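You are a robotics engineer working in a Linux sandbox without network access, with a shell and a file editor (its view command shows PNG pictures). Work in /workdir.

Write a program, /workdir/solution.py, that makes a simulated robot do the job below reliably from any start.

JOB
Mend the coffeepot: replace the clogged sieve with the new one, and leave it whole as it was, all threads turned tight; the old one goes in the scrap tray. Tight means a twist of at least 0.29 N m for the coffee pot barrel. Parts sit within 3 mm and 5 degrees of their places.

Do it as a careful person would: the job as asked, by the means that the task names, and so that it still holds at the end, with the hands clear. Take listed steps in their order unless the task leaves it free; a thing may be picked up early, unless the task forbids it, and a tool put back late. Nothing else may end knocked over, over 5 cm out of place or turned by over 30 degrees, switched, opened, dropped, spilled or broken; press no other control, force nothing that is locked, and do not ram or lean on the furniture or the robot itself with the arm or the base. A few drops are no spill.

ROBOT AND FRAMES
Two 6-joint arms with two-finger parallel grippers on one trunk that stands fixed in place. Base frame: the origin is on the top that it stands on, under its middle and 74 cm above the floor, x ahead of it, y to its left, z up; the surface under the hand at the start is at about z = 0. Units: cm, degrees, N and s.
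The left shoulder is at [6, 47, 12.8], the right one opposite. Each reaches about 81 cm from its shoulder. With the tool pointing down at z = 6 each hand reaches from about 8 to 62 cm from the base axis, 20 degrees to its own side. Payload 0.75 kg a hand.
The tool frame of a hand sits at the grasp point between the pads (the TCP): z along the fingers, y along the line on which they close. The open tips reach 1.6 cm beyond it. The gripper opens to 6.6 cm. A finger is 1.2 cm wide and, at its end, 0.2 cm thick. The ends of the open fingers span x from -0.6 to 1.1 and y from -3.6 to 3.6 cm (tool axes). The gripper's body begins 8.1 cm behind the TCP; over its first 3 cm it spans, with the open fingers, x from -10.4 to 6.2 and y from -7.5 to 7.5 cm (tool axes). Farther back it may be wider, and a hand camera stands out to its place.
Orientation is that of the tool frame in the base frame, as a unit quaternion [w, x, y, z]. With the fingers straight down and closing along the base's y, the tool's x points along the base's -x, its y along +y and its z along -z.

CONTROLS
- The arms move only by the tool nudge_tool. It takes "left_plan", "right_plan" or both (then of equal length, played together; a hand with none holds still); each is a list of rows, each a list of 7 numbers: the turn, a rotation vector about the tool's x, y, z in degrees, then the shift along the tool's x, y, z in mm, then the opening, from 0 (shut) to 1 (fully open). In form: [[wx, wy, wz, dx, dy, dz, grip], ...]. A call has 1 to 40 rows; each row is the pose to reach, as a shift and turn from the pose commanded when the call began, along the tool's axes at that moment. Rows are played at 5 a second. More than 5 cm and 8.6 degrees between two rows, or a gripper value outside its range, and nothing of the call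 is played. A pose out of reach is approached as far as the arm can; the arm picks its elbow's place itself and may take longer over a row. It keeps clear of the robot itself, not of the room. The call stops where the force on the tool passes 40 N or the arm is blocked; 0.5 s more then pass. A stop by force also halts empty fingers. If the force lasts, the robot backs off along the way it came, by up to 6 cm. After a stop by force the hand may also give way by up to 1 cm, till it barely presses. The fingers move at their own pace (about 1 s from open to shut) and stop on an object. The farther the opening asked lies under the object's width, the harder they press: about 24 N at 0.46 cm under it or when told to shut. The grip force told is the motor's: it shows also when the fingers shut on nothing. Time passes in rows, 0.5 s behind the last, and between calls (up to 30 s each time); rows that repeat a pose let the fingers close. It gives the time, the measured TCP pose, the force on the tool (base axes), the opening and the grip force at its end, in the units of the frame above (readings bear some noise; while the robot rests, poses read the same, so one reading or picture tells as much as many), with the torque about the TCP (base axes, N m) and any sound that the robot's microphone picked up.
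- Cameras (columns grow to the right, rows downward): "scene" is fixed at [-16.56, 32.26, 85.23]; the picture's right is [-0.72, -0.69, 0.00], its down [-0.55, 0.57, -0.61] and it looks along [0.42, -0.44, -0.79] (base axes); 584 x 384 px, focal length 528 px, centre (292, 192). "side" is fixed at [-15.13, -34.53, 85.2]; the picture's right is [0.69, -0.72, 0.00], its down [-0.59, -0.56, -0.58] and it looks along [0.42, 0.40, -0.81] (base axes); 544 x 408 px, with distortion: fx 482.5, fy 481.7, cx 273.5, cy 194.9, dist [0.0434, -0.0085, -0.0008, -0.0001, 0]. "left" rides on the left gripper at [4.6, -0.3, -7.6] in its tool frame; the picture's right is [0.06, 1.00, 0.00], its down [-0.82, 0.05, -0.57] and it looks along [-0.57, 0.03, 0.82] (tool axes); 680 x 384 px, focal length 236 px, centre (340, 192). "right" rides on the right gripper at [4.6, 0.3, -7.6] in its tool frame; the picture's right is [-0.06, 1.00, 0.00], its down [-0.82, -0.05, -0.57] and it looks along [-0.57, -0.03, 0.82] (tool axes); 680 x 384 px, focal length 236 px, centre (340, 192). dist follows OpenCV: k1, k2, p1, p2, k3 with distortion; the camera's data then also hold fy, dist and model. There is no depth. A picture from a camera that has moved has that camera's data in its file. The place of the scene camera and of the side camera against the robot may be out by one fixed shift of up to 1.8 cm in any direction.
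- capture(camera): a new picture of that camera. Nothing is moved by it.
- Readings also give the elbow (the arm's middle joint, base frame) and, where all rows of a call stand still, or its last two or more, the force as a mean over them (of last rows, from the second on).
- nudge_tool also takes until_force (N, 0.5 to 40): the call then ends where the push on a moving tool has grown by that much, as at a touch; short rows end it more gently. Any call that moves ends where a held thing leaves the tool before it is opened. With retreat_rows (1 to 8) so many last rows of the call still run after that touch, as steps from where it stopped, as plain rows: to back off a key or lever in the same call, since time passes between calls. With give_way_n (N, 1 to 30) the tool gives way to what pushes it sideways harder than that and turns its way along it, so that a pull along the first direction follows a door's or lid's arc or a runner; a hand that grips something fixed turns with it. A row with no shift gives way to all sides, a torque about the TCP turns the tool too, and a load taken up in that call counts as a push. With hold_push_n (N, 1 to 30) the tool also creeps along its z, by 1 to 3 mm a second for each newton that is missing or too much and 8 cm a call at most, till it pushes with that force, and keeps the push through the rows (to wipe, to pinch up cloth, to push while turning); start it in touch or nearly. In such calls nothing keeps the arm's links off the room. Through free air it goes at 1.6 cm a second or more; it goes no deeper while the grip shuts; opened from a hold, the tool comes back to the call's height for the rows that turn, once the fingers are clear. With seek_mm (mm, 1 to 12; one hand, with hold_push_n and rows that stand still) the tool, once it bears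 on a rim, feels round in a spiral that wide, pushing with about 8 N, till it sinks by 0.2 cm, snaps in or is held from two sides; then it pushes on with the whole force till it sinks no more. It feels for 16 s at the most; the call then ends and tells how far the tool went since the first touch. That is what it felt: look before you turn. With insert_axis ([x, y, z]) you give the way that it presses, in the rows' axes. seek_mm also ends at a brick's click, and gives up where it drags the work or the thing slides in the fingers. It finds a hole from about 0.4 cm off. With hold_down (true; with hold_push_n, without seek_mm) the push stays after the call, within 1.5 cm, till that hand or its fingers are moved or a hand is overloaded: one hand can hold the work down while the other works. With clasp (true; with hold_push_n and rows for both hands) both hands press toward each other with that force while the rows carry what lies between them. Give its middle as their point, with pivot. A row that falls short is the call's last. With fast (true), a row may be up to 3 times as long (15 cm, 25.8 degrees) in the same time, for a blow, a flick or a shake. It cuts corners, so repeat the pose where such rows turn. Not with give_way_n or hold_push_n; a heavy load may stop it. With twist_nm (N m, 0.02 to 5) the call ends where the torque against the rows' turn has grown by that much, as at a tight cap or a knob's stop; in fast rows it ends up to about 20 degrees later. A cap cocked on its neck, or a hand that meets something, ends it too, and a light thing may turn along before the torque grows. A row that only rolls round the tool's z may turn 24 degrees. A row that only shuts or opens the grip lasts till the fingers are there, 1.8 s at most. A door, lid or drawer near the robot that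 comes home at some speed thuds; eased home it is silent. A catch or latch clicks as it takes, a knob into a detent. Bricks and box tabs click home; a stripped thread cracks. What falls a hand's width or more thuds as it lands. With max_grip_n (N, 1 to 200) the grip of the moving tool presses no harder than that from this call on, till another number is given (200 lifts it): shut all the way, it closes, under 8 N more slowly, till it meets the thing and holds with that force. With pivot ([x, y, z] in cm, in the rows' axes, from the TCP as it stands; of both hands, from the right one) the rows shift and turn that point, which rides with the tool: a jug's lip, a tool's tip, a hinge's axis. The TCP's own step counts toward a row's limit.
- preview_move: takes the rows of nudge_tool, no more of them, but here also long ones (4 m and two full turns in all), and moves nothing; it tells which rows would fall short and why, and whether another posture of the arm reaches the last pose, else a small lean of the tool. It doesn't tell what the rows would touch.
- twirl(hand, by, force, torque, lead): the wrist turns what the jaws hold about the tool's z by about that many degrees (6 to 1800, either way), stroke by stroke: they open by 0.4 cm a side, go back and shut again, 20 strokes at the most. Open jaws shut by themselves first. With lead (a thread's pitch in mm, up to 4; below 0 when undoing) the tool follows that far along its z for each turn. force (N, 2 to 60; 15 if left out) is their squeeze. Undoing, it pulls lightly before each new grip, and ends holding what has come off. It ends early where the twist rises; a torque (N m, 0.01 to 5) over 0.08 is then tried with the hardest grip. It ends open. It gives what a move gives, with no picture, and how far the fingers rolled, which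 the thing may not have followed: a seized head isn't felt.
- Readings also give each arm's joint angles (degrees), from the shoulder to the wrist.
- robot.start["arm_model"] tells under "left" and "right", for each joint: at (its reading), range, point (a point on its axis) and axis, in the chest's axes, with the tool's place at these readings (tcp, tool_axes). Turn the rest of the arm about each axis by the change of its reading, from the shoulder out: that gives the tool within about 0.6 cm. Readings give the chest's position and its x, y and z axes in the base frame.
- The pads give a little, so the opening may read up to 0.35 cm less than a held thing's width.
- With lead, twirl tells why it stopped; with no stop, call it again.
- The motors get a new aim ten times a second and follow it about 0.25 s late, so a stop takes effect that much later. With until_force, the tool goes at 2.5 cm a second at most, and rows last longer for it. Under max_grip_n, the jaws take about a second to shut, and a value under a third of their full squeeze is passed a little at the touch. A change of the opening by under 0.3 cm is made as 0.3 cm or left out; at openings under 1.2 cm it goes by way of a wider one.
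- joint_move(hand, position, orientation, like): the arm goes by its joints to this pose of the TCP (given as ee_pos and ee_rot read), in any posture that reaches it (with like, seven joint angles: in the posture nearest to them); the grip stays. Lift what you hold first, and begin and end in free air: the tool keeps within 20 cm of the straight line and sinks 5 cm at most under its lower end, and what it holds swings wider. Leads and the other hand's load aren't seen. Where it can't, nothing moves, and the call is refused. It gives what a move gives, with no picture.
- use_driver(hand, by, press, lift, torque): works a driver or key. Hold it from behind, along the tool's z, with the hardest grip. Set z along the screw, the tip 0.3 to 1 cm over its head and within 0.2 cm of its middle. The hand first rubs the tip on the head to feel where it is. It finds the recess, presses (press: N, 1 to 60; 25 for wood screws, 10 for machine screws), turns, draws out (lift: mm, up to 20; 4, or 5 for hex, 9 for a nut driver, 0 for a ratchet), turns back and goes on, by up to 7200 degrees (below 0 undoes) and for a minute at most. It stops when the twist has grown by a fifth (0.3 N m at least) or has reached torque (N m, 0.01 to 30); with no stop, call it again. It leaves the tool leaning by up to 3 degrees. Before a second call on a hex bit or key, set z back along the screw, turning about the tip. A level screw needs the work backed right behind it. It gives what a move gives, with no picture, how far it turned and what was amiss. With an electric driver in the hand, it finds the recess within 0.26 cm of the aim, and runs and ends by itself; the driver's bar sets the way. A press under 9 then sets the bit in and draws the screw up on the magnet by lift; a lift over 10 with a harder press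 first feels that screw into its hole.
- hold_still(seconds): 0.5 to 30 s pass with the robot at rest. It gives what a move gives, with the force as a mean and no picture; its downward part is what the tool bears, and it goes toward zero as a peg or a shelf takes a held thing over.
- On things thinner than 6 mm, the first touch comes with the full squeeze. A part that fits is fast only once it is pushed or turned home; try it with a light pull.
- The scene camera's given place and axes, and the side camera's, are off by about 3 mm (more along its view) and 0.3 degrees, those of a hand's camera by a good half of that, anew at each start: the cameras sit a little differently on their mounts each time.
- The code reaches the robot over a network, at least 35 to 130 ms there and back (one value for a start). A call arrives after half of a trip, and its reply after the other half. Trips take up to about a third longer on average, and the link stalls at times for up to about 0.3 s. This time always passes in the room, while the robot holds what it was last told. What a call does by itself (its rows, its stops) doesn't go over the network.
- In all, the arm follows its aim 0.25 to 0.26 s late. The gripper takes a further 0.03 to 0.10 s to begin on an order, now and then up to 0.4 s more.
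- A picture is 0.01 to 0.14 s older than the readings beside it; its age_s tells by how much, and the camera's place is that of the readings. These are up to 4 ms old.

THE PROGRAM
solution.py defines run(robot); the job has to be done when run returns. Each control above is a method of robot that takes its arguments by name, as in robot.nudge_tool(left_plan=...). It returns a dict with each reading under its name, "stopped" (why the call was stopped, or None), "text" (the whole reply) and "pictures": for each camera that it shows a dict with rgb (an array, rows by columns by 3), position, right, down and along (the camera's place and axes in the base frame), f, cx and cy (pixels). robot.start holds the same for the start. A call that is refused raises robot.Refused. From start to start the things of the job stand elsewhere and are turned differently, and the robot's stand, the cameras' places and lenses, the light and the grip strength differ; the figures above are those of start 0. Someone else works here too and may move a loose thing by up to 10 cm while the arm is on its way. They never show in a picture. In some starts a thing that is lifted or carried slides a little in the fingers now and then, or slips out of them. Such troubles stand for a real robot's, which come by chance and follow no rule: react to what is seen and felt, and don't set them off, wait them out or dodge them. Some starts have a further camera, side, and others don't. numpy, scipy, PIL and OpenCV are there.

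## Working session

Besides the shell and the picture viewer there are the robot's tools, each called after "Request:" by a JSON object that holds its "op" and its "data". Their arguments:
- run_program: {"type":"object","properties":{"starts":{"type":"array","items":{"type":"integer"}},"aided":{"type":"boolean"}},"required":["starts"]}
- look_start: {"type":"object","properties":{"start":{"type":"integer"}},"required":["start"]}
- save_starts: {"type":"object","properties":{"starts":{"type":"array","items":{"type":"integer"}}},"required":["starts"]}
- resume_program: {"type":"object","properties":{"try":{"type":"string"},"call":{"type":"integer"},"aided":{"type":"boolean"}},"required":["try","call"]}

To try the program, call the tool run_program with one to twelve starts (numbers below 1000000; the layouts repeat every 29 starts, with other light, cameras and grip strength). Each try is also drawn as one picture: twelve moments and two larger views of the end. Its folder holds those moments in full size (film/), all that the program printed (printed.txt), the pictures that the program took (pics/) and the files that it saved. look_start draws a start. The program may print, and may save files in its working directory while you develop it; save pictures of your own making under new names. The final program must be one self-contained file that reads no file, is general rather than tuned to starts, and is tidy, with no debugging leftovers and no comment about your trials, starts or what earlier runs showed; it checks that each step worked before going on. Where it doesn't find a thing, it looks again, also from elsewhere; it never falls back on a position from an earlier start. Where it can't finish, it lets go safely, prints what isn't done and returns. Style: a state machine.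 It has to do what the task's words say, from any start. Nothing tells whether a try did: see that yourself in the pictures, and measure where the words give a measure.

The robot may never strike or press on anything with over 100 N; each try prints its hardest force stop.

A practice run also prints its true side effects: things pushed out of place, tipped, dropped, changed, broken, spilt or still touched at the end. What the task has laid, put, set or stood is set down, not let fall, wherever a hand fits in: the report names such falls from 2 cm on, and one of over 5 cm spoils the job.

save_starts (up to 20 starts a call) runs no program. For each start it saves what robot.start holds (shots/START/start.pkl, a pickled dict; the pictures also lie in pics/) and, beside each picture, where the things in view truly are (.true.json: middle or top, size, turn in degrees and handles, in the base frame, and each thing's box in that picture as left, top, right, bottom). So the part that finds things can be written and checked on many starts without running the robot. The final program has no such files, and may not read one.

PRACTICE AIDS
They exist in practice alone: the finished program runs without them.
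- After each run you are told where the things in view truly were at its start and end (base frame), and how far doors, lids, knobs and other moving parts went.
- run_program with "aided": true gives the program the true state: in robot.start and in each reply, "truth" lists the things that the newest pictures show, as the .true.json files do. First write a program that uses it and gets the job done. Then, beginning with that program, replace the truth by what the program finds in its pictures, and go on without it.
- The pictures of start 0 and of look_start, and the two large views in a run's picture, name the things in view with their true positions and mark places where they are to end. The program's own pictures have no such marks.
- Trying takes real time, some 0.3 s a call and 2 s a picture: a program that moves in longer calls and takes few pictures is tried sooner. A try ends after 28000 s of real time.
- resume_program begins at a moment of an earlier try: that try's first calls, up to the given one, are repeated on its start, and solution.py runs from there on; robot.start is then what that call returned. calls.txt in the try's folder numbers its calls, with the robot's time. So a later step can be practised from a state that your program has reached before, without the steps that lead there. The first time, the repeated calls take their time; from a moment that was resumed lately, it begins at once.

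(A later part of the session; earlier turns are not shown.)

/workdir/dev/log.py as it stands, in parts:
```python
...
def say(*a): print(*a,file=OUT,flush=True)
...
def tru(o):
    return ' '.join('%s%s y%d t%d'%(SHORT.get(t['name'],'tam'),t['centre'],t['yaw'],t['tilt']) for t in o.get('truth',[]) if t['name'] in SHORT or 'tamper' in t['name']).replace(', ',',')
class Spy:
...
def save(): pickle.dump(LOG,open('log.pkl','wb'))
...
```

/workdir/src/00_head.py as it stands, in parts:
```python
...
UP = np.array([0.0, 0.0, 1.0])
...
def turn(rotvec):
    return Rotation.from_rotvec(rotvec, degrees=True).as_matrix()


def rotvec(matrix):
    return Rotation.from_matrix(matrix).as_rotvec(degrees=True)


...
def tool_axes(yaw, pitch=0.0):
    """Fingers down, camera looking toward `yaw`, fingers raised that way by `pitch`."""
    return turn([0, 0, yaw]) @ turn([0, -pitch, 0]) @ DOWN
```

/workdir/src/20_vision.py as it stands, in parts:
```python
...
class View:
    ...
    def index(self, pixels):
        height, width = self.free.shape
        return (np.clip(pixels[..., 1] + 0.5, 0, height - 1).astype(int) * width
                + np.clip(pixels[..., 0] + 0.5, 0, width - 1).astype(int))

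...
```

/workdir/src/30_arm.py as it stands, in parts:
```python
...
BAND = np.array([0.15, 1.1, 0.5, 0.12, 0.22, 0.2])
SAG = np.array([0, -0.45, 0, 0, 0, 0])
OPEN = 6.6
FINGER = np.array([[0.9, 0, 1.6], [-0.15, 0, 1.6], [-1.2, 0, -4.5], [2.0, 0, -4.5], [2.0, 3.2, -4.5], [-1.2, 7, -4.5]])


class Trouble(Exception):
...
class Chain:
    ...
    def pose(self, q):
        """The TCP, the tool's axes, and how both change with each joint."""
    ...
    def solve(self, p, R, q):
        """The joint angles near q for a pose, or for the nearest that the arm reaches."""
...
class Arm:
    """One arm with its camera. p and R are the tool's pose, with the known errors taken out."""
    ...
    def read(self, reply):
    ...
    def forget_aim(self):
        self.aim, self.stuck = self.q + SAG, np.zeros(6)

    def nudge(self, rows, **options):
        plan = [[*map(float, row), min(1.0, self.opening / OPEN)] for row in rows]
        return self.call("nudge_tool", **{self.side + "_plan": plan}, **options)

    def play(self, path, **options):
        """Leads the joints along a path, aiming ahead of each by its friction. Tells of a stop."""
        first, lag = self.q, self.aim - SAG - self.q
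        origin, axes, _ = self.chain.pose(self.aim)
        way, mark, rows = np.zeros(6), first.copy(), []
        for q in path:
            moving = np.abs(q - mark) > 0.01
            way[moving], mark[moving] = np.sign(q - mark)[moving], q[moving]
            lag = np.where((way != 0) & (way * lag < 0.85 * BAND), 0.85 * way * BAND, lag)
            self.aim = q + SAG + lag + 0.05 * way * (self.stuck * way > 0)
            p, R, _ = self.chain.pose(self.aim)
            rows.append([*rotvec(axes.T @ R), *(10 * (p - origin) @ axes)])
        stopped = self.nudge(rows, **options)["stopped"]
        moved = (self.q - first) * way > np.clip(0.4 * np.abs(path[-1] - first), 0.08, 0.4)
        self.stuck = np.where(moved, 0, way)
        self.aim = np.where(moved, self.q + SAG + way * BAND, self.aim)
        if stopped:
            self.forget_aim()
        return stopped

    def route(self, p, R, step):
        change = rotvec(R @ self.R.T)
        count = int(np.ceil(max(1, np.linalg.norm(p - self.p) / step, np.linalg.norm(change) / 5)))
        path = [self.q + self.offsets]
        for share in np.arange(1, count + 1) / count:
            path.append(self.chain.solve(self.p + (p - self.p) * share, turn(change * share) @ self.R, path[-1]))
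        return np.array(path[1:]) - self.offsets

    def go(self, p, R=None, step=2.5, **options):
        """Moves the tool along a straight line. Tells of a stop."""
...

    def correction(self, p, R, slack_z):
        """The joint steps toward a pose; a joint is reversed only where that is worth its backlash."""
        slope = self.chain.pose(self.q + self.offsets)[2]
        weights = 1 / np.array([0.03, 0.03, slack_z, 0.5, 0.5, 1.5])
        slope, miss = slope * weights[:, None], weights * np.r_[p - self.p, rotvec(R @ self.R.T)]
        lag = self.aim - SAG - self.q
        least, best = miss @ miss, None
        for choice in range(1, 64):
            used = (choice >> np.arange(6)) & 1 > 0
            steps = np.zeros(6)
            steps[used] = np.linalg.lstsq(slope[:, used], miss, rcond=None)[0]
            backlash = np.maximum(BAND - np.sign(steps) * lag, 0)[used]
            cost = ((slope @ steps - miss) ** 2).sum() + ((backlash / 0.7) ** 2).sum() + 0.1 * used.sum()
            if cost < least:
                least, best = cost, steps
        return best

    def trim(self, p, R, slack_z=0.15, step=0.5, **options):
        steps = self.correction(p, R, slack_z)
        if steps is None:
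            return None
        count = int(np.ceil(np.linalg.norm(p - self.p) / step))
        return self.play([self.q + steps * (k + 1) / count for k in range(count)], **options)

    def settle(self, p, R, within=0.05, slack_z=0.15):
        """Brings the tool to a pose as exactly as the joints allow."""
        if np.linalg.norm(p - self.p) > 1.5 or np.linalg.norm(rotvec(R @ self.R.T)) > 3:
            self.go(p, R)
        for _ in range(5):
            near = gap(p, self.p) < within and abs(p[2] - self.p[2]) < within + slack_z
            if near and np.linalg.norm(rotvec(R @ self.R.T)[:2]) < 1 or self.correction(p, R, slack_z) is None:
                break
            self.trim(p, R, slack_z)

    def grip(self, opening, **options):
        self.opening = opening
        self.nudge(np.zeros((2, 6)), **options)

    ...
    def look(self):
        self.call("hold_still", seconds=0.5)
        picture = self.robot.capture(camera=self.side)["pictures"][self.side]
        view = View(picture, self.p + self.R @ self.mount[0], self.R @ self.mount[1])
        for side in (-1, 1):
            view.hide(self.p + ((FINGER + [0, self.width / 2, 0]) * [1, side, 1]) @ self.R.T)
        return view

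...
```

```bash
cd /workdir && cat > dev/e9.py <<'E'
def run(robot):
    robot=Spy(robot)
    try:
        L=Arm(robot,'left');Rr=Arm(robot,'right');L.arms=Rr.arms=[L,Rr];Rr.opening=0;L.opening=0
        L.offsets=np.array([0.01,-0.25,-0.21,1.2,-0.16,1.95]);L.read(robot.start)
        L.mount=(np.array([4.76,-.28,-7.79]),turn([-28.11,-26.41,83.62]))
        def roll(q7,rise=0,rate=15,**k):
            d=q7-L.q[5];n=int(np.ceil(abs(d)/rate))
            return L.nudge([[0,0,-d*(i+1)/n,0,0,-10*rise*(i+1)/n] for i in range(n)],**k)
        def see(): L.look()
        L.nudge([[0,0,0,0,0,3]]);see()
        for a in (90,30,-30,-90,-150): roll(a,-.067);see()
        for k in range(2):
            L.grip(OPEN);roll(150);L.grip(0)
            o=roll(-150,-.33,8,twist_nm=.15);see()
            if o['stopped']:break
        for k in range(14):
            o=L.nudge([[0,0,2,0,0,0]]*2);say('   T',o['left_wrist_torque'],'R',o['right_wrist_torque'],o['right_ft_force'],L.q[5],tru(robot.capture(camera='left')) if k%2 else '')
    finally: save()
E
./mk log e9
cat > o <<'E'
#!/bin/bash
# o run [sed script] [things to drop]
S="${2:-}"; for t in $3; do S="$S; s/ $t\[[^]]*\] y[-0-9]* t[0-9]*//"; done
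grep -v '^\(left_\|right_\|chest\|time_s\)' /workdir/runs/$1*/out.txt | sed "$S" | cut -c1-${W:-250}
E
```

```text
(no output)
```

Request:
{"op": "resume_program", "data": {"try": "015_start0", "call": 194, "aided": true}}

```text
start 0: the program ran to its end; ended at 274 s after 51 calls; force stops 0; side effects: pasado barrel is still touched; pasado jug is still touched; picture: runs/016_start0/film.png
truly, at the start (base frame, cm): coffee pot jug middle [28.5, 4.3, 4.8], turned -59.0 degrees; new sieve middle [32.5, 19.5, 2.1], turned 23.0 degrees; coffee pot lid middle [28.3, 4.5, 16.5], turned -59.0 degrees; coffee pot barrel middle [28.3, 4.5, 11.7], turned -59.0 degrees; pasado scrap top [18.8, -17.8, 0.4], turned -98.0 degrees; coffee pot leaflet middle [50.7, 1.4, 13.3], turned -88.0 degrees; coffee pot board middle [25.3, 28.9, 0.4], turned -107.0 degrees; scrap tray middle [18.8, -17.8, 0.9], turned -98.0 degrees; blue school t-shirt middle [45.0, 47.4, 3.2], its own corners (two of the hem, then the upper outer ends) [[37.1, 46.9, 0.1], [44.3, 47.8, 0.1], [50.0, 37.6, 0.1], [39.5, 55.1, 0.1]], the middle of its top edge [53.4, 45.2, 0.5], 20% lying open
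truly, at the end (base frame, cm): coffee pot jug middle [29.4, 4.1, 4.8], turned -67.0 degrees; new sieve middle [32.5, 19.5, 2.1], turned 23.0 degrees; coffee tamper middle [16.0, 25.9, 4.8], turned -59.0 degrees; coffee pot lid middle [17.7, 17.0, 2.3], turned -50.0 degrees; coffee pot barrel middle [29.3, 4.3, 11.8], turned -121.0 degrees; clogged sieve middle [29.3, 4.3, 9.9], turned -68.0 degrees; pasado scrap top [18.8, -17.8, 0.4], turned -98.0 degrees; coffee pot leaflet middle [50.7, 1.4, 13.3], turned -88.0 degrees; scrap tray middle [18.8, -17.8, 0.9], turned -98.0 degrees; coffee pot board middle [25.3, 28.9, 0.4], turned -107.0 degrees; kitchen timer middle [75.0, 1.0, 17.7], turned 0.0 degrees
```

```bash
cd /workdir && ./o 016 's/ d \[.*//' 'new tam lid old'
```

```text
1 l <module><_run_code 212s [28.45  4.32 14.46] z [-0.5  0.7] q7 150 F [ 4.5 -7.8  7.3] Tz -0.04 w 5.92 24.2   
3 PIC l jug[28.8,4.2,4.8] y-61 t1 bar[28.6,4.4,12.4] y-91 t2
4 l roll<<module> 214s [28.54  4.27 14.32] z [-0.2  0.5] q7 91 F [ 5.4 -8.6  5.6] Tz 0.03 w 5.92 23.9   
6 PIC l jug[28.7,4.1,4.8] y-61 t1 bar[28.7,4.4,12.3] y-150 t1
7 l roll<<module> 217s [28.51  4.29 14.25] z [-0.3  0.4] q7 30 F [ 3.3 -7.7  5.8] Tz 0.09 w 5.92 23.4   
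9 PIC l jug[28.8,4.1,4.8] y-62 t1 bar[28.6,4.4,12.3] y150 t1
10 l roll<<module> 220s [28.57  4.34 14.23] z [-0.1  0.5] q7 -30 F [ 2.1 -2.   3.2] Tz 0.08 w 5.92 24.3   
12 PIC l jug[28.8,4.2,4.8] y-62 t1 bar[28.8,4.5,12.2] y90 t1
13 l roll<<module> 223s [28.57  4.35 14.22] z [-0.1  0.6] q7 -90 F [ 2.4 -5.5  4.3] Tz 0.07 w 5.92 23.8   
15 PIC l jug[28.8,4.2,4.9] y-62 t1 bar[28.8,4.5,12.2] y30 t1
16 l roll<<module> 226s [28.47  4.34 14.08] z [-0.4  0.6] q7 -150 F [  5.8 -10.1   9.8] Tz 0.08 w 5.92 23.4   
18 PIC l jug[28.8,4.1,4.8] y-62 t1 bar[28.7,4.4,12.1] y-31 t1
19 l grip<<module> 228s [28.48  4.47 13.92] z [-0.3  0.9] q7 -150 F [ 3.1 -6.2  3.3] Tz 0.05 w 6.59 0.0   
20 l roll<<module> 233s [28.43  4.42 14.04] z [-0.5  0.8] q7 149 F [-0.8 -1.1  1.9] Tz 0.01 w 6.59 0.0   
21 l grip<<module> 234s [28.48  4.4  14.05] z [-0.4  0.7] q7 150 F [ 0.6 -0.2  2.1] Tz -0.03 w 5.85 23.7   
22 l roll<<module> 245s [28.49  4.28 13.79] z [-0.2  0.3] q7 -149 F [ 0.5 -0.5  0.1] Tz 0.05 w 5.85 24.0 {'twist_nm': 0.15}  
24 PIC l jug[28.8,4.1,4.8] y-62 t0 bar[28.7,4.4,11.9] y29 t0
25 l grip<<module> 247s [28.45  4.37 13.75] z [-0.4  0.6] q7 -150 F [-1.9  3.5 -1.6] Tz 0.03 w 6.59 0.1   
26 l roll<<module> 252s [28.39  4.37 13.71] z [-0.4  0.7] q7 150 F [ 1.6 -3.2  2.8] Tz -0.03 w 6.59 0.0   
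27 l grip<<module> 253s [28.47  4.4  13.73] z [-0.3  0.6] q7 150 F [ 2.9 -6.   3.9] Tz -0.04 w 5.88 24.1   
28 l roll<<module> 258s [28.45  4.27 13.64] z [-0.1  0.4] q7 5 F [ 1.1 -4.7  1.3] Tz -0.36 w 5.85 23.0 {'twist_nm': 0.15} stopped in row 21 (left hand): the torque grew by the amount asked; the commanded pose is now the measured one 
30 PIC l jug[28.8,4.1,4.8] y-61 t1 bar[28.6,4.4,11.8] y-111 t1
31 l <module><_run_code 260s [28.46  4.26 13.64] z [-0.1  0.4] q7 6 F [ 3.3 -7.7  4.9] Tz 0.1 w 5.85 22.9   
   T [0.32, 0.2, 0.1] R [0.13, -0.03, -0.07] [-0.3, -0.3, -0.4] 5.8141230480626165 
32 l <module><_run_code 261s [28.58  4.35 13.64] z [-0.2  0.4] q7 4 F [-1.8  4.4 -4.4] Tz 0.27 w 5.85 22.7   
   T [-0.28, -0.22, 0.27] R [-0.01, 0.09, -0.16] [-0.2, 0.0, 0.2] 4.208042372916845 jug[28.9,4.2,4.8] y-63 t1 bar[28.7,4.5,11.8] y-112 t1
34 l <module><_run_code 262s [28.6   4.36 13.64] z [-0.1  0.4] q7 3 F [ 3.1 -7.6  4.2] Tz 0.37 w 5.85 22.6   
   T [0.36, 0.11, 0.37] R [0.07, 0.11, -0.21] [-0.5, 1.0, -0.2] 2.7138890153535664 
35 l <module><_run_code 264s [28.69  4.43 13.65] z [-0.2  0.5] q7 1 F [ 0.9 -2.   4. ] Tz 0.48 w 5.85 22.2   
   T [0.3, 0.04, 0.48] R [0.03, 0.24, -0.23] [0.7, -0.5, -0.7] 0.6687449403959991 jug[29.0,4.3,4.8] y-64 t1 bar[28.8,4.6,11.7] y-116 t1
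37 l <module><_run_code 265s [28.74  4.43 13.65] z [-0.   0.4] q7 -1 F [0.6 1.3 0.2] Tz 0.55 w 5.85 22.4   
   T [-0.12, -0.25, 0.55] R [-0.1, 0.15, -0.32] [-1.5, 1.5, -0.5] -0.992624678677758 
38 l <module><_run_code 266s [28.75  4.45 13.65] z [-0.   0.5] q7 -3 F [-2.9  6.5 -3.6] Tz 0.6 w 5.85 23.0   
   T [-0.12, -0.24, 0.6] R [-0.08, 0.13, -0.35] [-0.6, 0.0, -0.6] -2.5489350886911626 jug[29.1,4.3,4.8] y-65 t1 bar[28.9,4.6,11.7] y-118 t1
40 l <module><_run_code 267s [28.78  4.49 13.65] z [-0.   0.6] q7 -5 F [-2.9  6.1  0.2] Tz 0.59 w 5.85 23.0   
   T [-0.11, -0.23, 0.59] R [-0.04, 0.15, -0.4] [-0.5, -0.4, -1.6] -4.634965298319127 
41 l <module><_run_code 268s [28.84  4.52 13.67] z [0.1 0.6] q7 -6 F [-0.9  6.3 -0.3] Tz 0.68 w 5.85 23.1   
   T [-0.12, -0.18, 0.68] R [-0.05, 0.18, -0.42] [-1.7, -1.4, -0.3] -6.384755552901902 jug[29.3,4.3,4.8] y-67 t1 bar[29.1,4.6,11.8] y-120 t1
43 l <module><_run_code 269s [28.86  4.54 13.67] z [0.1 0.8] q7 -8 F [-2.3  8.  -0.3] Tz 0.66 w 5.85 23.1   
   T [-0.13, -0.18, 0.66] R [-0.02, 0.16, -0.44] [-1.6, 0.1, 0.1] -7.8968092316686 
44 l <module><_run_code 270s [28.89  4.55 13.68] z [0.2 0.7] q7 -11 F [ 4.9 -6.2  5.9] Tz 0.66 w 5.85 23.1   
   T [0.4, -0.05, 0.66] R [0.05, 0.3, -0.42] [-1.0, -2.1, -0.4] -10.581879623510556 jug[29.4,4.3,4.8] y-67 t1 bar[29.2,4.5,11.8] y-121 t1
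46 l <module><_run_code 271s [28.89  4.59 13.69] z [0.1 0.8] q7 -12 F [ 0.3  1.2 -0.2] Tz 0.59 w 5.85 24.1   
   T [-0.12, -0.12, 0.59] R [-0.07, 0.18, -0.37] [-0.8, -1.5, 0.3] -12.4879283218999 
47 l <module><_run_code 272s [28.94  4.61 13.67] z [0.2 0.8] q7 -14 F [ 6.1 -7.1  7.9] Tz 0.63 w 5.85 23.7   
   T [0.27, 0.17, 0.63] R [-0.02, 0.23, -0.38] [-0.8, -1.9, -0.1] -14.199437582092964 jug[29.4,4.3,4.8] y-68 t1 bar[29.2,4.5,11.8] y-122 t1
49 l <module><_run_code 273s [28.95  4.62 13.67] z [0.2 0.8] q7 -18 F [1.9 0.5 2.5] Tz 0.31 w 5.81 22.7   
   T [0.05, -0.25, 0.31] R [-0.18, 0.18, -0.1] [1.2, -2.1, 1.1] -17.81085322527228 
50 l <module><_run_code 274s [28.93  4.67 13.68] z [0.2 0.7] q7 -19 F [ 6.5 -6.5  8.3] Tz 0.38 w 5.77 21.7   
   T [0.36, 0.0, 0.38] R [-0.06, 0.25, -0.24] [-0.5, -2.3, -0.3] -19.487060844744438 jug[29.4,4.1,4.8] y-67 t1 bar[29.3,4.3,11.8] y-121 t1
```

```bash
cd /workdir && cat > dev/e9.py <<'E'
def run(robot):
    robot=Spy(robot)
    try:
        L=Arm(robot,'left');Rr=Arm(robot,'right');L.arms=Rr.arms=[L,Rr];Rr.opening=0;L.opening=0
        L.offsets=np.array([0.01,-0.25,-0.21,1.2,-0.16,1.95]);L.read(robot.start)
        T=[]
        for k in range(22):
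            o=robot.nudge_tool(left_plan=[[0,0,-1.2,0,0,0,0]]*2);L.read(o);T.append((round(float(L.q[5]),1),o['left_wrist_torque'][2],o['right_wrist_torque'][2]))
        print(T)
    finally: save()
E
./mk log e9
```

```text
(no output)
```

Request:
{"op": "resume_program", "data": {"try": "014_start0", "call": 146, "aided": true}}

```text
start 0: the program ran to its end; ended at 168 s after 22 calls; force stops 0; side effects: pasado barrel is still touched; pasado jug is still touched; picture: runs/017_start0/film.png
truly, at the start (base frame, cm): coffee pot jug middle [28.5, 4.3, 4.8], turned -59.0 degrees; new sieve middle [32.5, 19.5, 2.1], turned 23.0 degrees; coffee pot lid middle [28.3, 4.5, 16.5], turned -59.0 degrees; coffee pot barrel middle [28.3, 4.5, 11.7], turned -59.0 degrees; pasado scrap top [18.8, -17.8, 0.4], turned -98.0 degrees; coffee pot leaflet middle [50.7, 1.4, 13.3], turned -88.0 degrees; coffee pot board middle [25.3, 28.9, 0.4], turned -107.0 degrees; scrap tray middle [18.8, -17.8, 0.9], turned -98.0 degrees; blue school t-shirt middle [45.0, 47.4, 3.2], its own corners (two of the hem, then the upper outer ends) [[37.1, 46.9, 0.1], [44.3, 47.8, 0.1], [50.0, 37.6, 0.1], [39.5, 55.1, 0.1]], the middle of its top edge [53.4, 45.2, 0.5], 20% lying open
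truly, at the end (base frame, cm): coffee pot jug middle [28.8, 4.1, 4.8], turned -61.0 degrees; new sieve middle [32.5, 19.5, 2.1], turned 23.0 degrees; coffee tamper middle [16.0, 25.9, 4.8], turned -59.0 degrees; coffee pot lid middle [17.7, 17.0, 2.3], turned -50.0 degrees; coffee pot barrel middle [28.7, 4.4, 11.7], turned -35.0 degrees; clogged sieve middle [28.7, 4.4, 9.9], turned -60.0 degrees; pasado scrap top [18.8, -17.8, 0.4], turned -98.0 degrees; coffee pot leaflet middle [50.7, 1.4, 13.3], turned -88.0 degrees; scrap tray middle [18.8, -17.8, 0.9], turned -98.0 degrees; coffee pot board middle [25.3, 28.9, 0.4], turned -107.0 degrees; kitchen timer middle [75.0, 1.0, 17.7], turned 0.0 degrees
[(-1.1, -0.22, 0.12), (-0.3, -0.31, 0.18), (1.1, -0.24, 0.06), (3.0, -0.21, 0.06), (4.0, -0.15, 0.04), (5.4, -0.12, 0.06), (7.0, -0.05, 0.04), (8.2, -0.09, 0.04), (9.4, -0.08, 0.03), (10.6, -0.05, 0.03), (11.9, -0.09, 0.04), (12.6, -0.04, -0.02), (13.8, -0.11, 0.04), (15.4, -0.1, 0.02), (16.7, -0.08, 0.04), (17.9, -0.09, 0.03), (19.0, -0.03, 0.03), (20.2, -0.07, 0.02), (21.4, -0.07, 0.03), (22.3, -0.11, 0.02), (23.5, -0.04, 0.01), (24.7, -0.07, 0.01)]
```

Request:
{"op": "resume_program", "data": {"try": "016_start0", "call": 230, "aided": true}}

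```text
start 0: the program ran to its end; ended at 286 s after 22 calls; force stops 0; side effects: pasado barrel is still touched; pasado jug is still touched; picture: runs/018_start0/film.png
truly, at the start (base frame, cm): coffee pot jug middle [28.5, 4.3, 4.8], turned -59.0 degrees; new sieve middle [32.5, 19.5, 2.1], turned 23.0 degrees; coffee pot lid middle [28.3, 4.5, 16.5], turned -59.0 degrees; coffee pot barrel middle [28.3, 4.5, 11.7], turned -59.0 degrees; pasado scrap top [18.8, -17.8, 0.4], turned -98.0 degrees; coffee pot leaflet middle [50.7, 1.4, 13.3], turned -88.0 degrees; coffee pot board middle [25.3, 28.9, 0.4], turned -107.0 degrees; scrap tray middle [18.8, -17.8, 0.9], turned -98.0 degrees; blue school t-shirt middle [45.0, 47.4, 3.2], its own corners (two of the hem, then the upper outer ends) [[37.1, 46.9, 0.1], [44.3, 47.8, 0.1], [50.0, 37.6, 0.1], [39.5, 55.1, 0.1]], the middle of its top edge [53.4, 45.2, 0.5], 20% lying open
truly, at the end (base frame, cm): coffee pot jug middle [28.7, 4.1, 4.8], turned -61.0 degrees; new sieve middle [32.5, 19.5, 2.1], turned 23.0 degrees; coffee tamper middle [16.0, 25.9, 4.8], turned -59.0 degrees; coffee pot lid middle [17.7, 17.0, 2.3], turned -50.0 degrees; coffee pot barrel middle [28.5, 4.4, 11.7], turned -92.0 degrees; clogged sieve middle [28.5, 4.4, 9.9], turned -61.0 degrees; pasado scrap top [18.8, -17.8, 0.4], turned -98.0 degrees; coffee pot leaflet middle [50.7, 1.4, 13.3], turned -88.0 degrees; scrap tray middle [18.8, -17.8, 0.9], turned -98.0 degrees; coffee pot board middle [25.3, 28.9, 0.4], turned -107.0 degrees; kitchen timer middle [75.0, 1.0, 17.7], turned 0.0 degrees
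[(0.5, 0.14, -0.08), (0.7, -0.1, 0.05), (1.8, -0.14, 0.07), (2.8, -0.19, 0.13), (3.6, -0.29, 0.17), (4.7, -0.38, 0.29), (5.8, -0.31, 0.26), (7.4, -0.21, 0.23), (9.0, -0.16, 0.2), (10.4, -0.1, 0.12), (11.9, -0.12, 0.14), (12.8, -0.05, 0.12), (14.2, -0.06, 0.11), (15.0, -0.1, 0.09), (16.7, -0.06, 0.13), (17.7, -0.05, 0.08), (19.1, -0.06, 0.09), (20.3, -0.06, 0.08), (21.2, -0.07, 0.1), (22.8, -0.07, 0.03), (23.8, -0.07, 0.07), (24.7, -0.09, 0.06)]
```

```bash
cd /workdir && cat > dev/e9.py <<'E'
def run(robot):
    robot=Spy(robot)
    try:
        L=Arm(robot,'left');Rr=Arm(robot,'right');L.arms=Rr.arms=[L,Rr]
        Rr.go(np.array([25,-25,30.]));L.go(np.array([22,10,24.]),tool_axes(-65))
        def test(name,rows,n=7):
            Q=[]
            for k in range(n):
                L.read(robot.nudge_tool(left_plan=[[*r,1] for r in rows]));Q.append(np.r_[L.p,L.q])
            Q=np.array(Q)[1:];say(name,'sd of differences',np.diff(Q,axis=0).std(0)/1.41,'range',np.ptp(Q,axis=0),'mean',Q.mean(0))
        ramp=lambda v,n:[np.array(v)*k/n for k in [*range(1,n+1),*range(n-1,-1,-1)]]
        tolist=lambda rs:[[float(x) for x in r] for r in rs]
        v=[1.5,3,0,10,6,-30]
        test('big',tolist([v,v,v,np.zeros(6)]))
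        test('big+hold',tolist([v,v,v]+[np.zeros(6)]*4))
        test('ramp4',tolist(ramp(v,4)))
        test('ramp18',tolist(ramp(v,18)))
        test('big',tolist([v,v,v,np.zeros(6)]))
        test('none',tolist([np.zeros(6)]*4))
    finally: save()
E
./mk log e9
```

```text
(no output)
```

Request:
{"op": "run_program", "data": {"starts": [0,22], "aided": true}}

```text
start 0: the program ran to its end; ended at 119 s after 44 calls; force stops 0; side effects: none; picture: runs/019_start0/film.png
truly, at the start (base frame, cm): coffee pot jug middle [28.5, 4.3, 4.8], turned -59.0 degrees; new sieve middle [32.5, 19.5, 2.1], turned 23.0 degrees; coffee pot lid middle [28.3, 4.5, 16.5], turned -59.0 degrees; coffee pot barrel middle [28.3, 4.5, 11.7], turned -59.0 degrees; pasado scrap top [18.8, -17.8, 0.4], turned -98.0 degrees; coffee pot leaflet middle [50.7, 1.4, 13.3], turned -88.0 degrees; coffee pot board middle [25.3, 28.9, 0.4], turned -107.0 degrees; scrap tray middle [18.8, -17.8, 0.9], turned -98.0 degrees; blue school t-shirt middle [45.0, 47.4, 3.2], its own corners (two of the hem, then the upper outer ends) [[37.1, 46.9, 0.1], [44.3, 47.8, 0.1], [50.0, 37.6, 0.1], [39.5, 55.1, 0.1]], the middle of its top edge [53.4, 45.2, 0.5], 20% lying open
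truly, at the end (base frame, cm): coffee pot jug middle [28.5, 4.3, 4.8], turned -59.0 degrees; new sieve middle [32.5, 19.5, 2.1], turned 23.0 degrees; coffee pot lid middle [28.3, 4.5, 16.5], turned -59.0 degrees; coffee pot barrel middle [28.3, 4.5, 11.7], turned -59.0 degrees; pasado scrap top [18.8, -17.8, 0.4], turned -98.0 degrees; coffee pot board middle [25.3, 28.9, 0.4], turned -107.0 degrees; scrap tray middle [18.8, -17.8, 0.9], turned -98.0 degrees; coffee pot leaflet middle [50.7, 1.4, 13.3], turned -88.0 degrees

start 22: the program ran to its end; ended at 120 s after 44 calls; force stops 0; side effects: none; picture: runs/019_start22/film.png
truly, at the start (base frame, cm): coffee pot jug middle [26.6, 0.8, 4.8], turned -121.0 degrees; new sieve middle [33.5, 20.3, 2.4], turned -141.0 degrees; coffee pot lid middle [26.7, 1.0, 16.5], turned -121.0 degrees; coffee pot barrel middle [26.7, 1.0, 11.7], turned -121.0 degrees; pasado scrap top [27.5, -20.7, 0.4], turned -91.0 degrees; scrap tray middle [27.5, -20.7, 0.9], turned -91.0 degrees; coffee pot board middle [29.7, 23.9, 0.4], turned -90.0 degrees; coffee pot leaflet middle [52.9, 3.3, 13.3], turned -93.0 degrees
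truly, at the end (base frame, cm): coffee pot jug middle [26.6, 0.8, 4.8], turned -121.0 degrees; new sieve middle [33.5, 20.3, 2.4], turned -141.0 degrees; coffee pot lid middle [26.7, 1.0, 16.5], turned -121.0 degrees; coffee pot barrel middle [26.7, 1.0, 11.7], turned -121.0 degrees; pasado scrap top [27.5, -20.7, 0.4], turned -91.0 degrees; coffee pot board middle [29.7, 23.9, 0.4], turned -90.0 degrees; scrap tray middle [27.5, -20.7, 0.9], turned -91.0 degrees; coffee pot leaflet middle [52.9, 3.3, 13.3], turned -93.0 degrees
```

```bash
cd /workdir && ./o 019_start0;./o 019_start22
```

```text
1 r go<<module> 2s [ 24.98 -25.    30.04] z [-0.2 -0.5] q7 49 F [5.6 8.2 7. ] Tz -0.05 w 6.59 0.1   
2 l go<<module> 6s [22.09  9.98 23.64] z [-0.2  0.4] q7 2 F [ 1.5 -1.   4.4] Tz 0.0 w 6.59 0.0   
big sd of differences [0.05 0.09 0.17 0.09 0.02 0.36 0.05 0.15 0.2 ] range [0.14 0.23 0.75 0.22 0.07 1.52 0.14 0.83 0.61] mean [21.89  9.79 23.01 66.81 10.14 76.63  0.19 95.    1.54]
big+hold sd of differences [0.09 0.03 0.1  0.14 0.01 0.19 0.04 0.17 0.17] range [0.35 0.14 0.41 0.57 0.04 0.81 0.11 0.87 0.46] mean [21.98  9.82 23.09 66.69 10.1  76.54  0.18 95.04  1.29]
ramp4 sd of differences [0.08 0.03 0.12 0.12 0.02 0.22 0.1  0.26 0.14] range [0.18 0.09 0.29 0.26 0.04 0.56 0.23 0.61 0.35] mean [22.02  9.85 23.11 66.64 10.04 76.57  0.14 95.01  1.41]
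ramp18 sd of differences [0.03 0.02 0.06 0.06 0.01 0.11 0.1  0.09 0.11] range [0.11 0.06 0.15 0.25 0.03 0.28 0.25 0.21 0.37] mean [22.03  9.81 23.07 66.66 10.06 76.64  0.11 94.85  1.21]
big sd of differences [0.11 0.14 0.27 0.19 0.07 0.55 0.1  0.23 0.2 ] range [0.37 0.37 0.68 0.58 0.23 1.2  0.31 0.7  0.6 ] mean [21.95  9.71 23.08 66.76 10.32 76.26  0.22 95.16  1.48]
none sd of differences [0.   0.01 0.   0.   0.01 0.02 0.   0.02 0.  ] range [0.03 0.04 0.02 0.02 0.11 0.19 0.01 0.1  0.01] mean [21.96  9.78 22.92 66.81 10.32 76.57  0.02 95.05  1.51]
1 r go<<module> 2s [ 24.91 -25.06  29.97] z [-0.1 -0.4] q7 49 F [5.3 6.1 6.9] Tz -0.05 w 6.59 0.2   
2 l go<<module> 5s [21.92 10.01 23.69] z [-0.   0.4] q7 2 F [  6.6 -12.3   4.1] Tz 0.03 w 6.59 0.0   
big sd of differences [0.06 0.09 0.23 0.15 0.02 0.45 0.13 0.32 0.17] range [0.18 0.25 0.62 0.44 0.2  1.1  0.37 0.81 0.47] mean [21.99 10.06 24.12 66.52  8.69 76.49  0.16 95.04  1.29]
big+hold sd of differences [0.07 0.05 0.1  0.12 0.02 0.21 0.12 0.09 0.24] range [0.18 0.13 0.37 0.36 0.19 0.64 0.33 0.23 0.68] mean [21.76 10.09 24.1  66.81  8.46 76.83  0.15 94.96  1.43]
ramp4 sd of differences [0.03 0.04 0.11 0.09 0.01 0.21 0.12 0.14 0.15] range [0.12 0.09 0.39 0.24 0.07 0.73 0.31 0.41 0.41] mean [21.9  10.12 24.28 66.65  8.28 76.73  0.09 94.87  1.43]
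ramp18 sd of differences [0.03 0.02 0.06 0.05 0.02 0.1  0.09 0.05 0.1 ] range [0.07 0.05 0.15 0.17 0.08 0.27 0.3  0.16 0.3 ] mean [21.84 10.16 24.38 66.68  8.11 76.77  0.13 94.89  1.45]
big sd of differences [0.04 0.03 0.2  0.05 0.02 0.37 0.04 0.27 0.05] range [0.15 0.08 0.69 0.24 0.04 1.33 0.24 0.9  0.21] mean [21.8  10.14 24.53 66.7   8.08 76.52  0.21 95.09  1.48]
none sd of differences [0.01 0.01 0.   0.01 0.01 0.02 0.   0.01 0.  ] range [0.06 0.04 0.07 0.06 0.05 0.2  0.01 0.03 0.02] mean [21.75 10.12 24.58 66.78  8.04 76.47  0.19 95.11  1.63]
```

```bash
cd /workdir && python3 - <<'E'
s=open('src/30_arm.py').read()
a=s.index('    def play(');b=s.index('    def route(')
s=s[:a]+'''    def play(self, path, step, **options):
        """Leads the joints along a path, aiming ahead of each by its friction, in rows of about
        `step` (the smaller, the more exact). Tells of a stop."""
        first, lag = self.q, self.aim - SAG - self.q
        way, mark, aims = np.zeros(6), first.copy(), [self.aim]
        for q in path:
            moving = np.abs(q - mark) > 0.01
            way[moving], mark[moving] = np.sign(q - mark)[moving], q[moving]
            lag = np.where((way != 0) & (way * lag < REACH * BAND), REACH * way * BAND, lag)
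            aims.append(q + SAG + lag + 0.05 * way * (self.stuck * way > 0))
        motions = np.diff(aims, axis=0) @ self.chain.pose(self.aim)[2].T
        lengths = np.maximum(np.linalg.norm(motions[:, :3], axis=1) / step,
                             np.linalg.norm(motions[:, 3:], axis=1) / min(3 * step, 5))
        marks = np.r_[0, np.cumsum(lengths + 1e-6)]
        shares = np.linspace(0, marks[-1], int(np.ceil(marks[-1])) + 1)[1:]
        aims = np.stack([np.interp(shares, marks, joint) for joint in np.array(aims).T], 1)
        for start in range(0, len(aims), 40):
            origin, axes, _ = self.chain.pose(self.aim)
            poses = [self.chain.pose(aim) for aim in aims[start:start + 40]]
            self.aim = aims[start:start + 40][-1]
            stopped = self.nudge([[*rotvec(axes.T @ R), *(10 * (p - origin) @ axes)] for p, R, _ in poses],
                                 **options)["stopped"]
            if stopped:
                self.forget_aim()
                return stopped
        moved = (self.q - first) * way > np.clip(0.4 * np.abs(path[-1] - first), 0.08, 0.4)
        self.stuck = np.where(moved, 0, way)
        self.aim = np.where(moved, self.q + SAG + way * BAND, self.aim)
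        return None

'''+s[b:]
a=s.index('    def route(');b=s.index('    def correction(')
s=s[:a]+'''    def route(self, p, R):
        change = rotvec(R @ self.R.T)
        count = int(np.ceil(max(1, np.linalg.norm(p - self.p) / 1.5, np.linalg.norm(change) / 5)))
        path = [self.q + self.offsets]
        for share in np.arange(1, count + 1) / count:
            path.append(self.chain.solve(self.p + (p - self.p) * share, turn(change * share) @ self.R, path[-1]))
        return np.array(path[1:]) - self.offsets

    def go(self, p, R=None, step=2.0, **options):
        """Moves the tool along a straight line. Tells of a stop."""
        return self.play(self.route(p, self.R if R is None else R), step, **options)

'''+s[b:]
a=s.index('    def trim(');b=s.index('    def settle(')
s=s[:a]+'''    def trim(self, p, R, slack_z=0.15):
        steps = self.correction(p, R, slack_z)
        if steps is not None:
            self.play([self.q + 0.1 * steps, self.q + steps], FINE)
        return steps is not None

'''+s[b:]
s=s.replace('OPEN = 6.6\n','OPEN = 6.6\nREACH = 0.85\nFINE = 0.1\n')
open('src/30_arm.py','w').write(s)
E
cat > dev/e9.py <<'E'
def run(robot):
    global FINE,REACH
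    robot=Spy(robot)
    try:
        L=Arm(robot,'left');Rr=Arm(robot,'right');L.arms=Rr.arms=[L,Rr]
        Rr.go(np.array([25,-25,30.]));D=tool_axes(-70)
        rng=np.random.default_rng(0);res=[]
        for FINE,REACH in ((.5,.85),(.1,.85),(.1,1.),(.05,.92)):
          for k in range(4):
            c=np.array([22,2,16.])+rng.normal(size=3)*[1,1,2]
            L.go(c+[-1,2,4],D);L.go(c+UP*.7,D,step=1);E=[L.p-c]
            for j in range(7):
                p=c-UP*.3*max(0,j-3);q0=L.q;lag=L.aim-SAG-L.q;st=L.correction(p,D,.15);L.trim(p,D);E.append(L.p-p)
                res.append((FINE,REACH,j,q0,lag,st,L.q,L.p-p,L.reply['time_s']))
            say('##',FINE,REACH,np.hypot(*np.array(E).T[:2]),np.array(E)[:,2])
        pickle.dump(res,open('res.pkl','wb'))
    finally: save()
E
./mk log e9
```

```text
(no output)
```

Request:
{"op": "run_program", "data": {"starts": [0,22], "aided": true}}

```text
start 0: the program ran to its end; ended at 299 s after 145 calls; force stops 4, the hardest at 44 N; side effects: none; picture: runs/020_start0/film.png
truly, at the start (base frame, cm): coffee pot jug middle [28.5, 4.3, 4.8], turned -59.0 degrees; new sieve middle [32.5, 19.5, 2.1], turned 23.0 degrees; coffee pot lid middle [28.3, 4.5, 16.5], turned -59.0 degrees; coffee pot barrel middle [28.3, 4.5, 11.7], turned -59.0 degrees; pasado scrap top [18.8, -17.8, 0.4], turned -98.0 degrees; coffee pot leaflet middle [50.7, 1.4, 13.3], turned -88.0 degrees; coffee pot board middle [25.3, 28.9, 0.4], turned -107.0 degrees; scrap tray middle [18.8, -17.8, 0.9], turned -98.0 degrees; blue school t-shirt middle [45.0, 47.4, 3.2], its own corners (two of the hem, then the upper outer ends) [[37.1, 46.9, 0.1], [44.3, 47.8, 0.1], [50.0, 37.6, 0.1], [39.5, 55.1, 0.1]],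 the middle of its top edge [53.4, 45.2, 0.5], 20% lying open
truly, at the end (base frame, cm): coffee pot jug middle [30.3, 3.7, 4.8], turned -53.0 degrees; new sieve middle [32.5, 19.5, 2.1], turned 23.0 degrees; coffee pot lid middle [30.2, 4.0, 16.5], turned -54.0 degrees; coffee pot barrel middle [30.1, 3.9, 11.7], turned -52.0 degrees; pasado scrap top [18.8, -17.8, 0.4], turned -98.0 degrees; scrap tray middle [18.8, -17.8, 0.9], turned -98.0 degrees; coffee pot leaflet middle [50.7, 1.4, 13.3], turned -88.0 degrees; coffee pot board middle [25.3, 28.9, 0.4], turned -107.0 degrees

start 22: the program ran to its end; ended at 294 s after 145 calls; force stops 0; side effects: none; picture: runs/020_start22/film.png
truly, at the start (base frame, cm): coffee pot jug middle [26.6, 0.8, 4.8], turned -121.0 degrees; new sieve middle [33.5, 20.3, 2.4], turned -141.0 degrees; coffee pot lid middle [26.7, 1.0, 16.5], turned -121.0 degrees; coffee pot barrel middle [26.7, 1.0, 11.7], turned -121.0 degrees; pasado scrap top [27.5, -20.7, 0.4], turned -91.0 degrees; scrap tray middle [27.5, -20.7, 0.9], turned -91.0 degrees; coffee pot board middle [29.7, 23.9, 0.4], turned -90.0 degrees; coffee pot leaflet middle [52.9, 3.3, 13.3], turned -93.0 degrees
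truly, at the end (base frame, cm): coffee pot jug middle [27.0, -0.3, 4.8], turned -122.0 degrees; new sieve middle [33.5, 20.3, 2.4], turned -141.0 degrees; coffee pot lid middle [27.2, -0.1, 16.5], turned -122.0 degrees; coffee pot barrel middle [27.2, 0.0, 11.7], turned -122.0 degrees; pasado scrap top [27.5, -20.7, 0.4], turned -91.0 degrees; coffee pot board middle [29.7, 23.9, 0.4], turned -90.0 degrees; scrap tray middle [27.5, -20.7, 0.9], turned -91.0 degrees; coffee pot leaflet middle [52.9, 3.3, 13.3], turned -93.0 degrees
```

```bash
cd /workdir && grep -h '##' runs/020*/out.txt
```

```text
## 0.5 0.85 [0.2  0.17 0.1  0.26 0.03 0.03 0.07 0.03] [ 0.87 -0.08 -0.57 -0.17  0.09 -0.05 -0.06  0.13]
## 0.5 0.85 [0.23 0.11 0.11 0.11 0.1  0.16 0.06 0.05] [ 0.67  0.04  0.04 -0.04 -0.02  0.12 -0.15 -0.16]
## 0.5 0.85 [0.14 0.42 0.48 0.48 0.5  0.58 0.66 0.72] [2.59 2.24 2.15 2.14 2.1  2.4  2.6  2.91]
## 0.5 0.85 [0.28 0.19 0.07 0.08 0.06 0.11 0.1  0.09] [ 0.77  0.34 -0.1  -0.22 -0.08 -0.45  0.05  0.07]
## 0.1 0.85 [0.08 0.23 0.12 0.07 0.18 0.04 0.02 0.01] [ 0.62  0.23 -0.13 -0.32 -0.11  0.17 -0.02  0.16]
## 0.1 0.85 [0.22 0.19 0.02 0.08 0.02 0.12 0.08 0.05] [ 0.62  0.1   0.07  0.05  0.06 -0.   -0.17  0.09]
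## 0.1 0.85 [0.04 0.1  0.11 0.08 0.03 0.51 0.34 0.37] [ 0.86  0.71  0.68  0.67  0.65 -2.52 -0.9   0.32]
## 0.1 0.85 [0.11 0.09 0.12 0.09 0.22 0.04 0.16 0.05] [ 1.15 -0.18 -0.29 -0.11 -0.1   0.22 -0.16 -0.08]
## 0.1 1.0 [0.23 0.03 0.1  0.22 0.08 0.12 0.05 0.18] [ 1.   -0.42 -0.03  0.18 -0.2   0.09  0.01 -0.11]
## 0.1 1.0 [0.19 0.09 0.09 0.15 0.06 0.05 0.21 0.11] [ 0.63 -0.47  0.07  0.18 -0.28  0.13  0.27 -0.2 ]
## 0.1 1.0 [0.06 0.18 0.09 0.08 0.14 0.15 0.11 0.05] [ 0.62  0.07 -0.    0.01  0.17 -0.44 -0.18  0.09]
## 0.1 1.0 [0.22 0.1  0.11 0.14 0.1  0.13 0.03 0.07] [ 0.67 -0.36 -0.13 -0.02  0.13 -0.02 -0.09  0.04]
## 0.05 0.92 [0.11 0.15 0.2  0.21 0.22 0.2  0.14 0.13] [ 0.4  -0.22 -0.73 -0.19  0.28 -0.39  0.14  0.18]
## 0.05 0.92 [0.07 0.09 0.07 0.1  0.04 0.09 0.08 0.13] [ 0.72 -0.64  0.28  0.3   0.24 -0.26 -0.02  0.04]
## 0.05 0.92 [0.07 0.07 0.01 0.16 0.05 0.08 0.13 0.14] [ 0.8  -0.23 -0.31 -0.3   0.03 -0.29 -0.01  0.29]
## 0.05 0.92 [0.08 0.12 0.1  0.06 0.04 0.06 0.15 0.02] [ 0.51 -0.47  0.21  0.15  0.15 -0.48 -0.27  0.06]
## 0.5 0.85 [0.1  0.06 0.06 0.11 0.13 0.05 0.02 0.  ] [ 0.72 -0.13 -0.27 -0.02  0.21 -0.06 -0.07  0.1 ]
## 0.5 0.85 [0.19 0.17 0.06 0.12 0.07 0.06 0.08 0.08] [ 0.96  0.51  0.43 -0.2  -0.16  0.16  0.33  0.6 ]
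## 0.5 0.85 [0.08 0.05 0.06 0.06 0.02 0.17 0.17 0.14] [ 1.04 -0.05 -0.18 -0.18 -0.19  0.09  0.38 -0.3 ]
## 0.5 0.85 [0.08 0.1  0.09 0.05 0.06 0.06 0.01 0.04] [ 0.97 -0.32  0.06  0.19  0.22 -0.03  0.04  0.  ]
## 0.1 0.85 [0.24 0.07 0.11 0.13 0.07 0.21 0.03 0.06] [ 1.15 -0.1  -0.3  -0.15  0.12 -0.21 -0.07  0.18]
## 0.1 0.85 [0.11 0.12 0.11 0.04 0.01 0.02 0.2  0.12] [ 0.98 -0.18 -0.18 -0.19 -0.17  0.13  0.3   0.28]
## 0.1 0.85 [0.09 0.23 0.17 0.08 0.11 0.17 0.08 0.05] [ 0.81 -0.36  0.31  0.21  0.22 -0.12 -0.12 -0.43]
## 0.1 0.85 [0.06 0.06 0.07 0.02 0.01 0.04 0.06 0.08] [ 0.93 -0.18 -0.2  -0.22 -0.23  0.03  0.31  0.6 ]
## 0.1 1.0 [0.07 0.25 0.11 0.09 0.07 0.15 0.07 0.07] [ 0.82  0.4  -0.35 -0.57  0.08  0.15  0.2   0.48]
## 0.1 1.0 [0.1  0.03 0.11 0.03 0.1  0.05 0.05 0.13] [ 0.73 -0.26  0.2   0.25 -0.33 -0.08  0.08 -0.02]
## 0.1 1.0 [0.17 0.35 0.1  0.05 0.17 0.21 0.08 0.09] [ 0.74  0.16  0.13  0.12  0.03 -0.21  0.04 -0.15]
## 0.1 1.0 [0.14 0.21 0.17 0.19 0.07 0.19 0.04 0.18] [ 0.76  0.27 -0.16 -0.34  0.05 -0.26  0.01 -0.26]
## 0.05 0.92 [0.19 0.05 0.11 0.09 0.08 0.07 0.07 0.12] [ 0.87 -0.16 -0.45 -0.06 -0.05  0.32 -0.13 -0.21]
## 0.05 0.92 [0.09 0.09 0.07 0.02 0.05 0.01 0.01 0.12] [ 0.93 -0.23 -0.2   0.17  0.04 -0.14  0.13 -0.29]
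## 0.05 0.92 [0.13 0.16 0.34 0.27 0.12 0.25 0.13 0.16] [ 0.82 -0.32  0.13  0.07  0.05 -0.32 -0.16 -0.12]
## 0.05 0.92 [0.01 0.18 0.18 0.09 0.12 0.11 0.12 0.11] [ 0.74 -0.35  0.04  0.07 -0.01  0.28 -0.46 -0.26]
```

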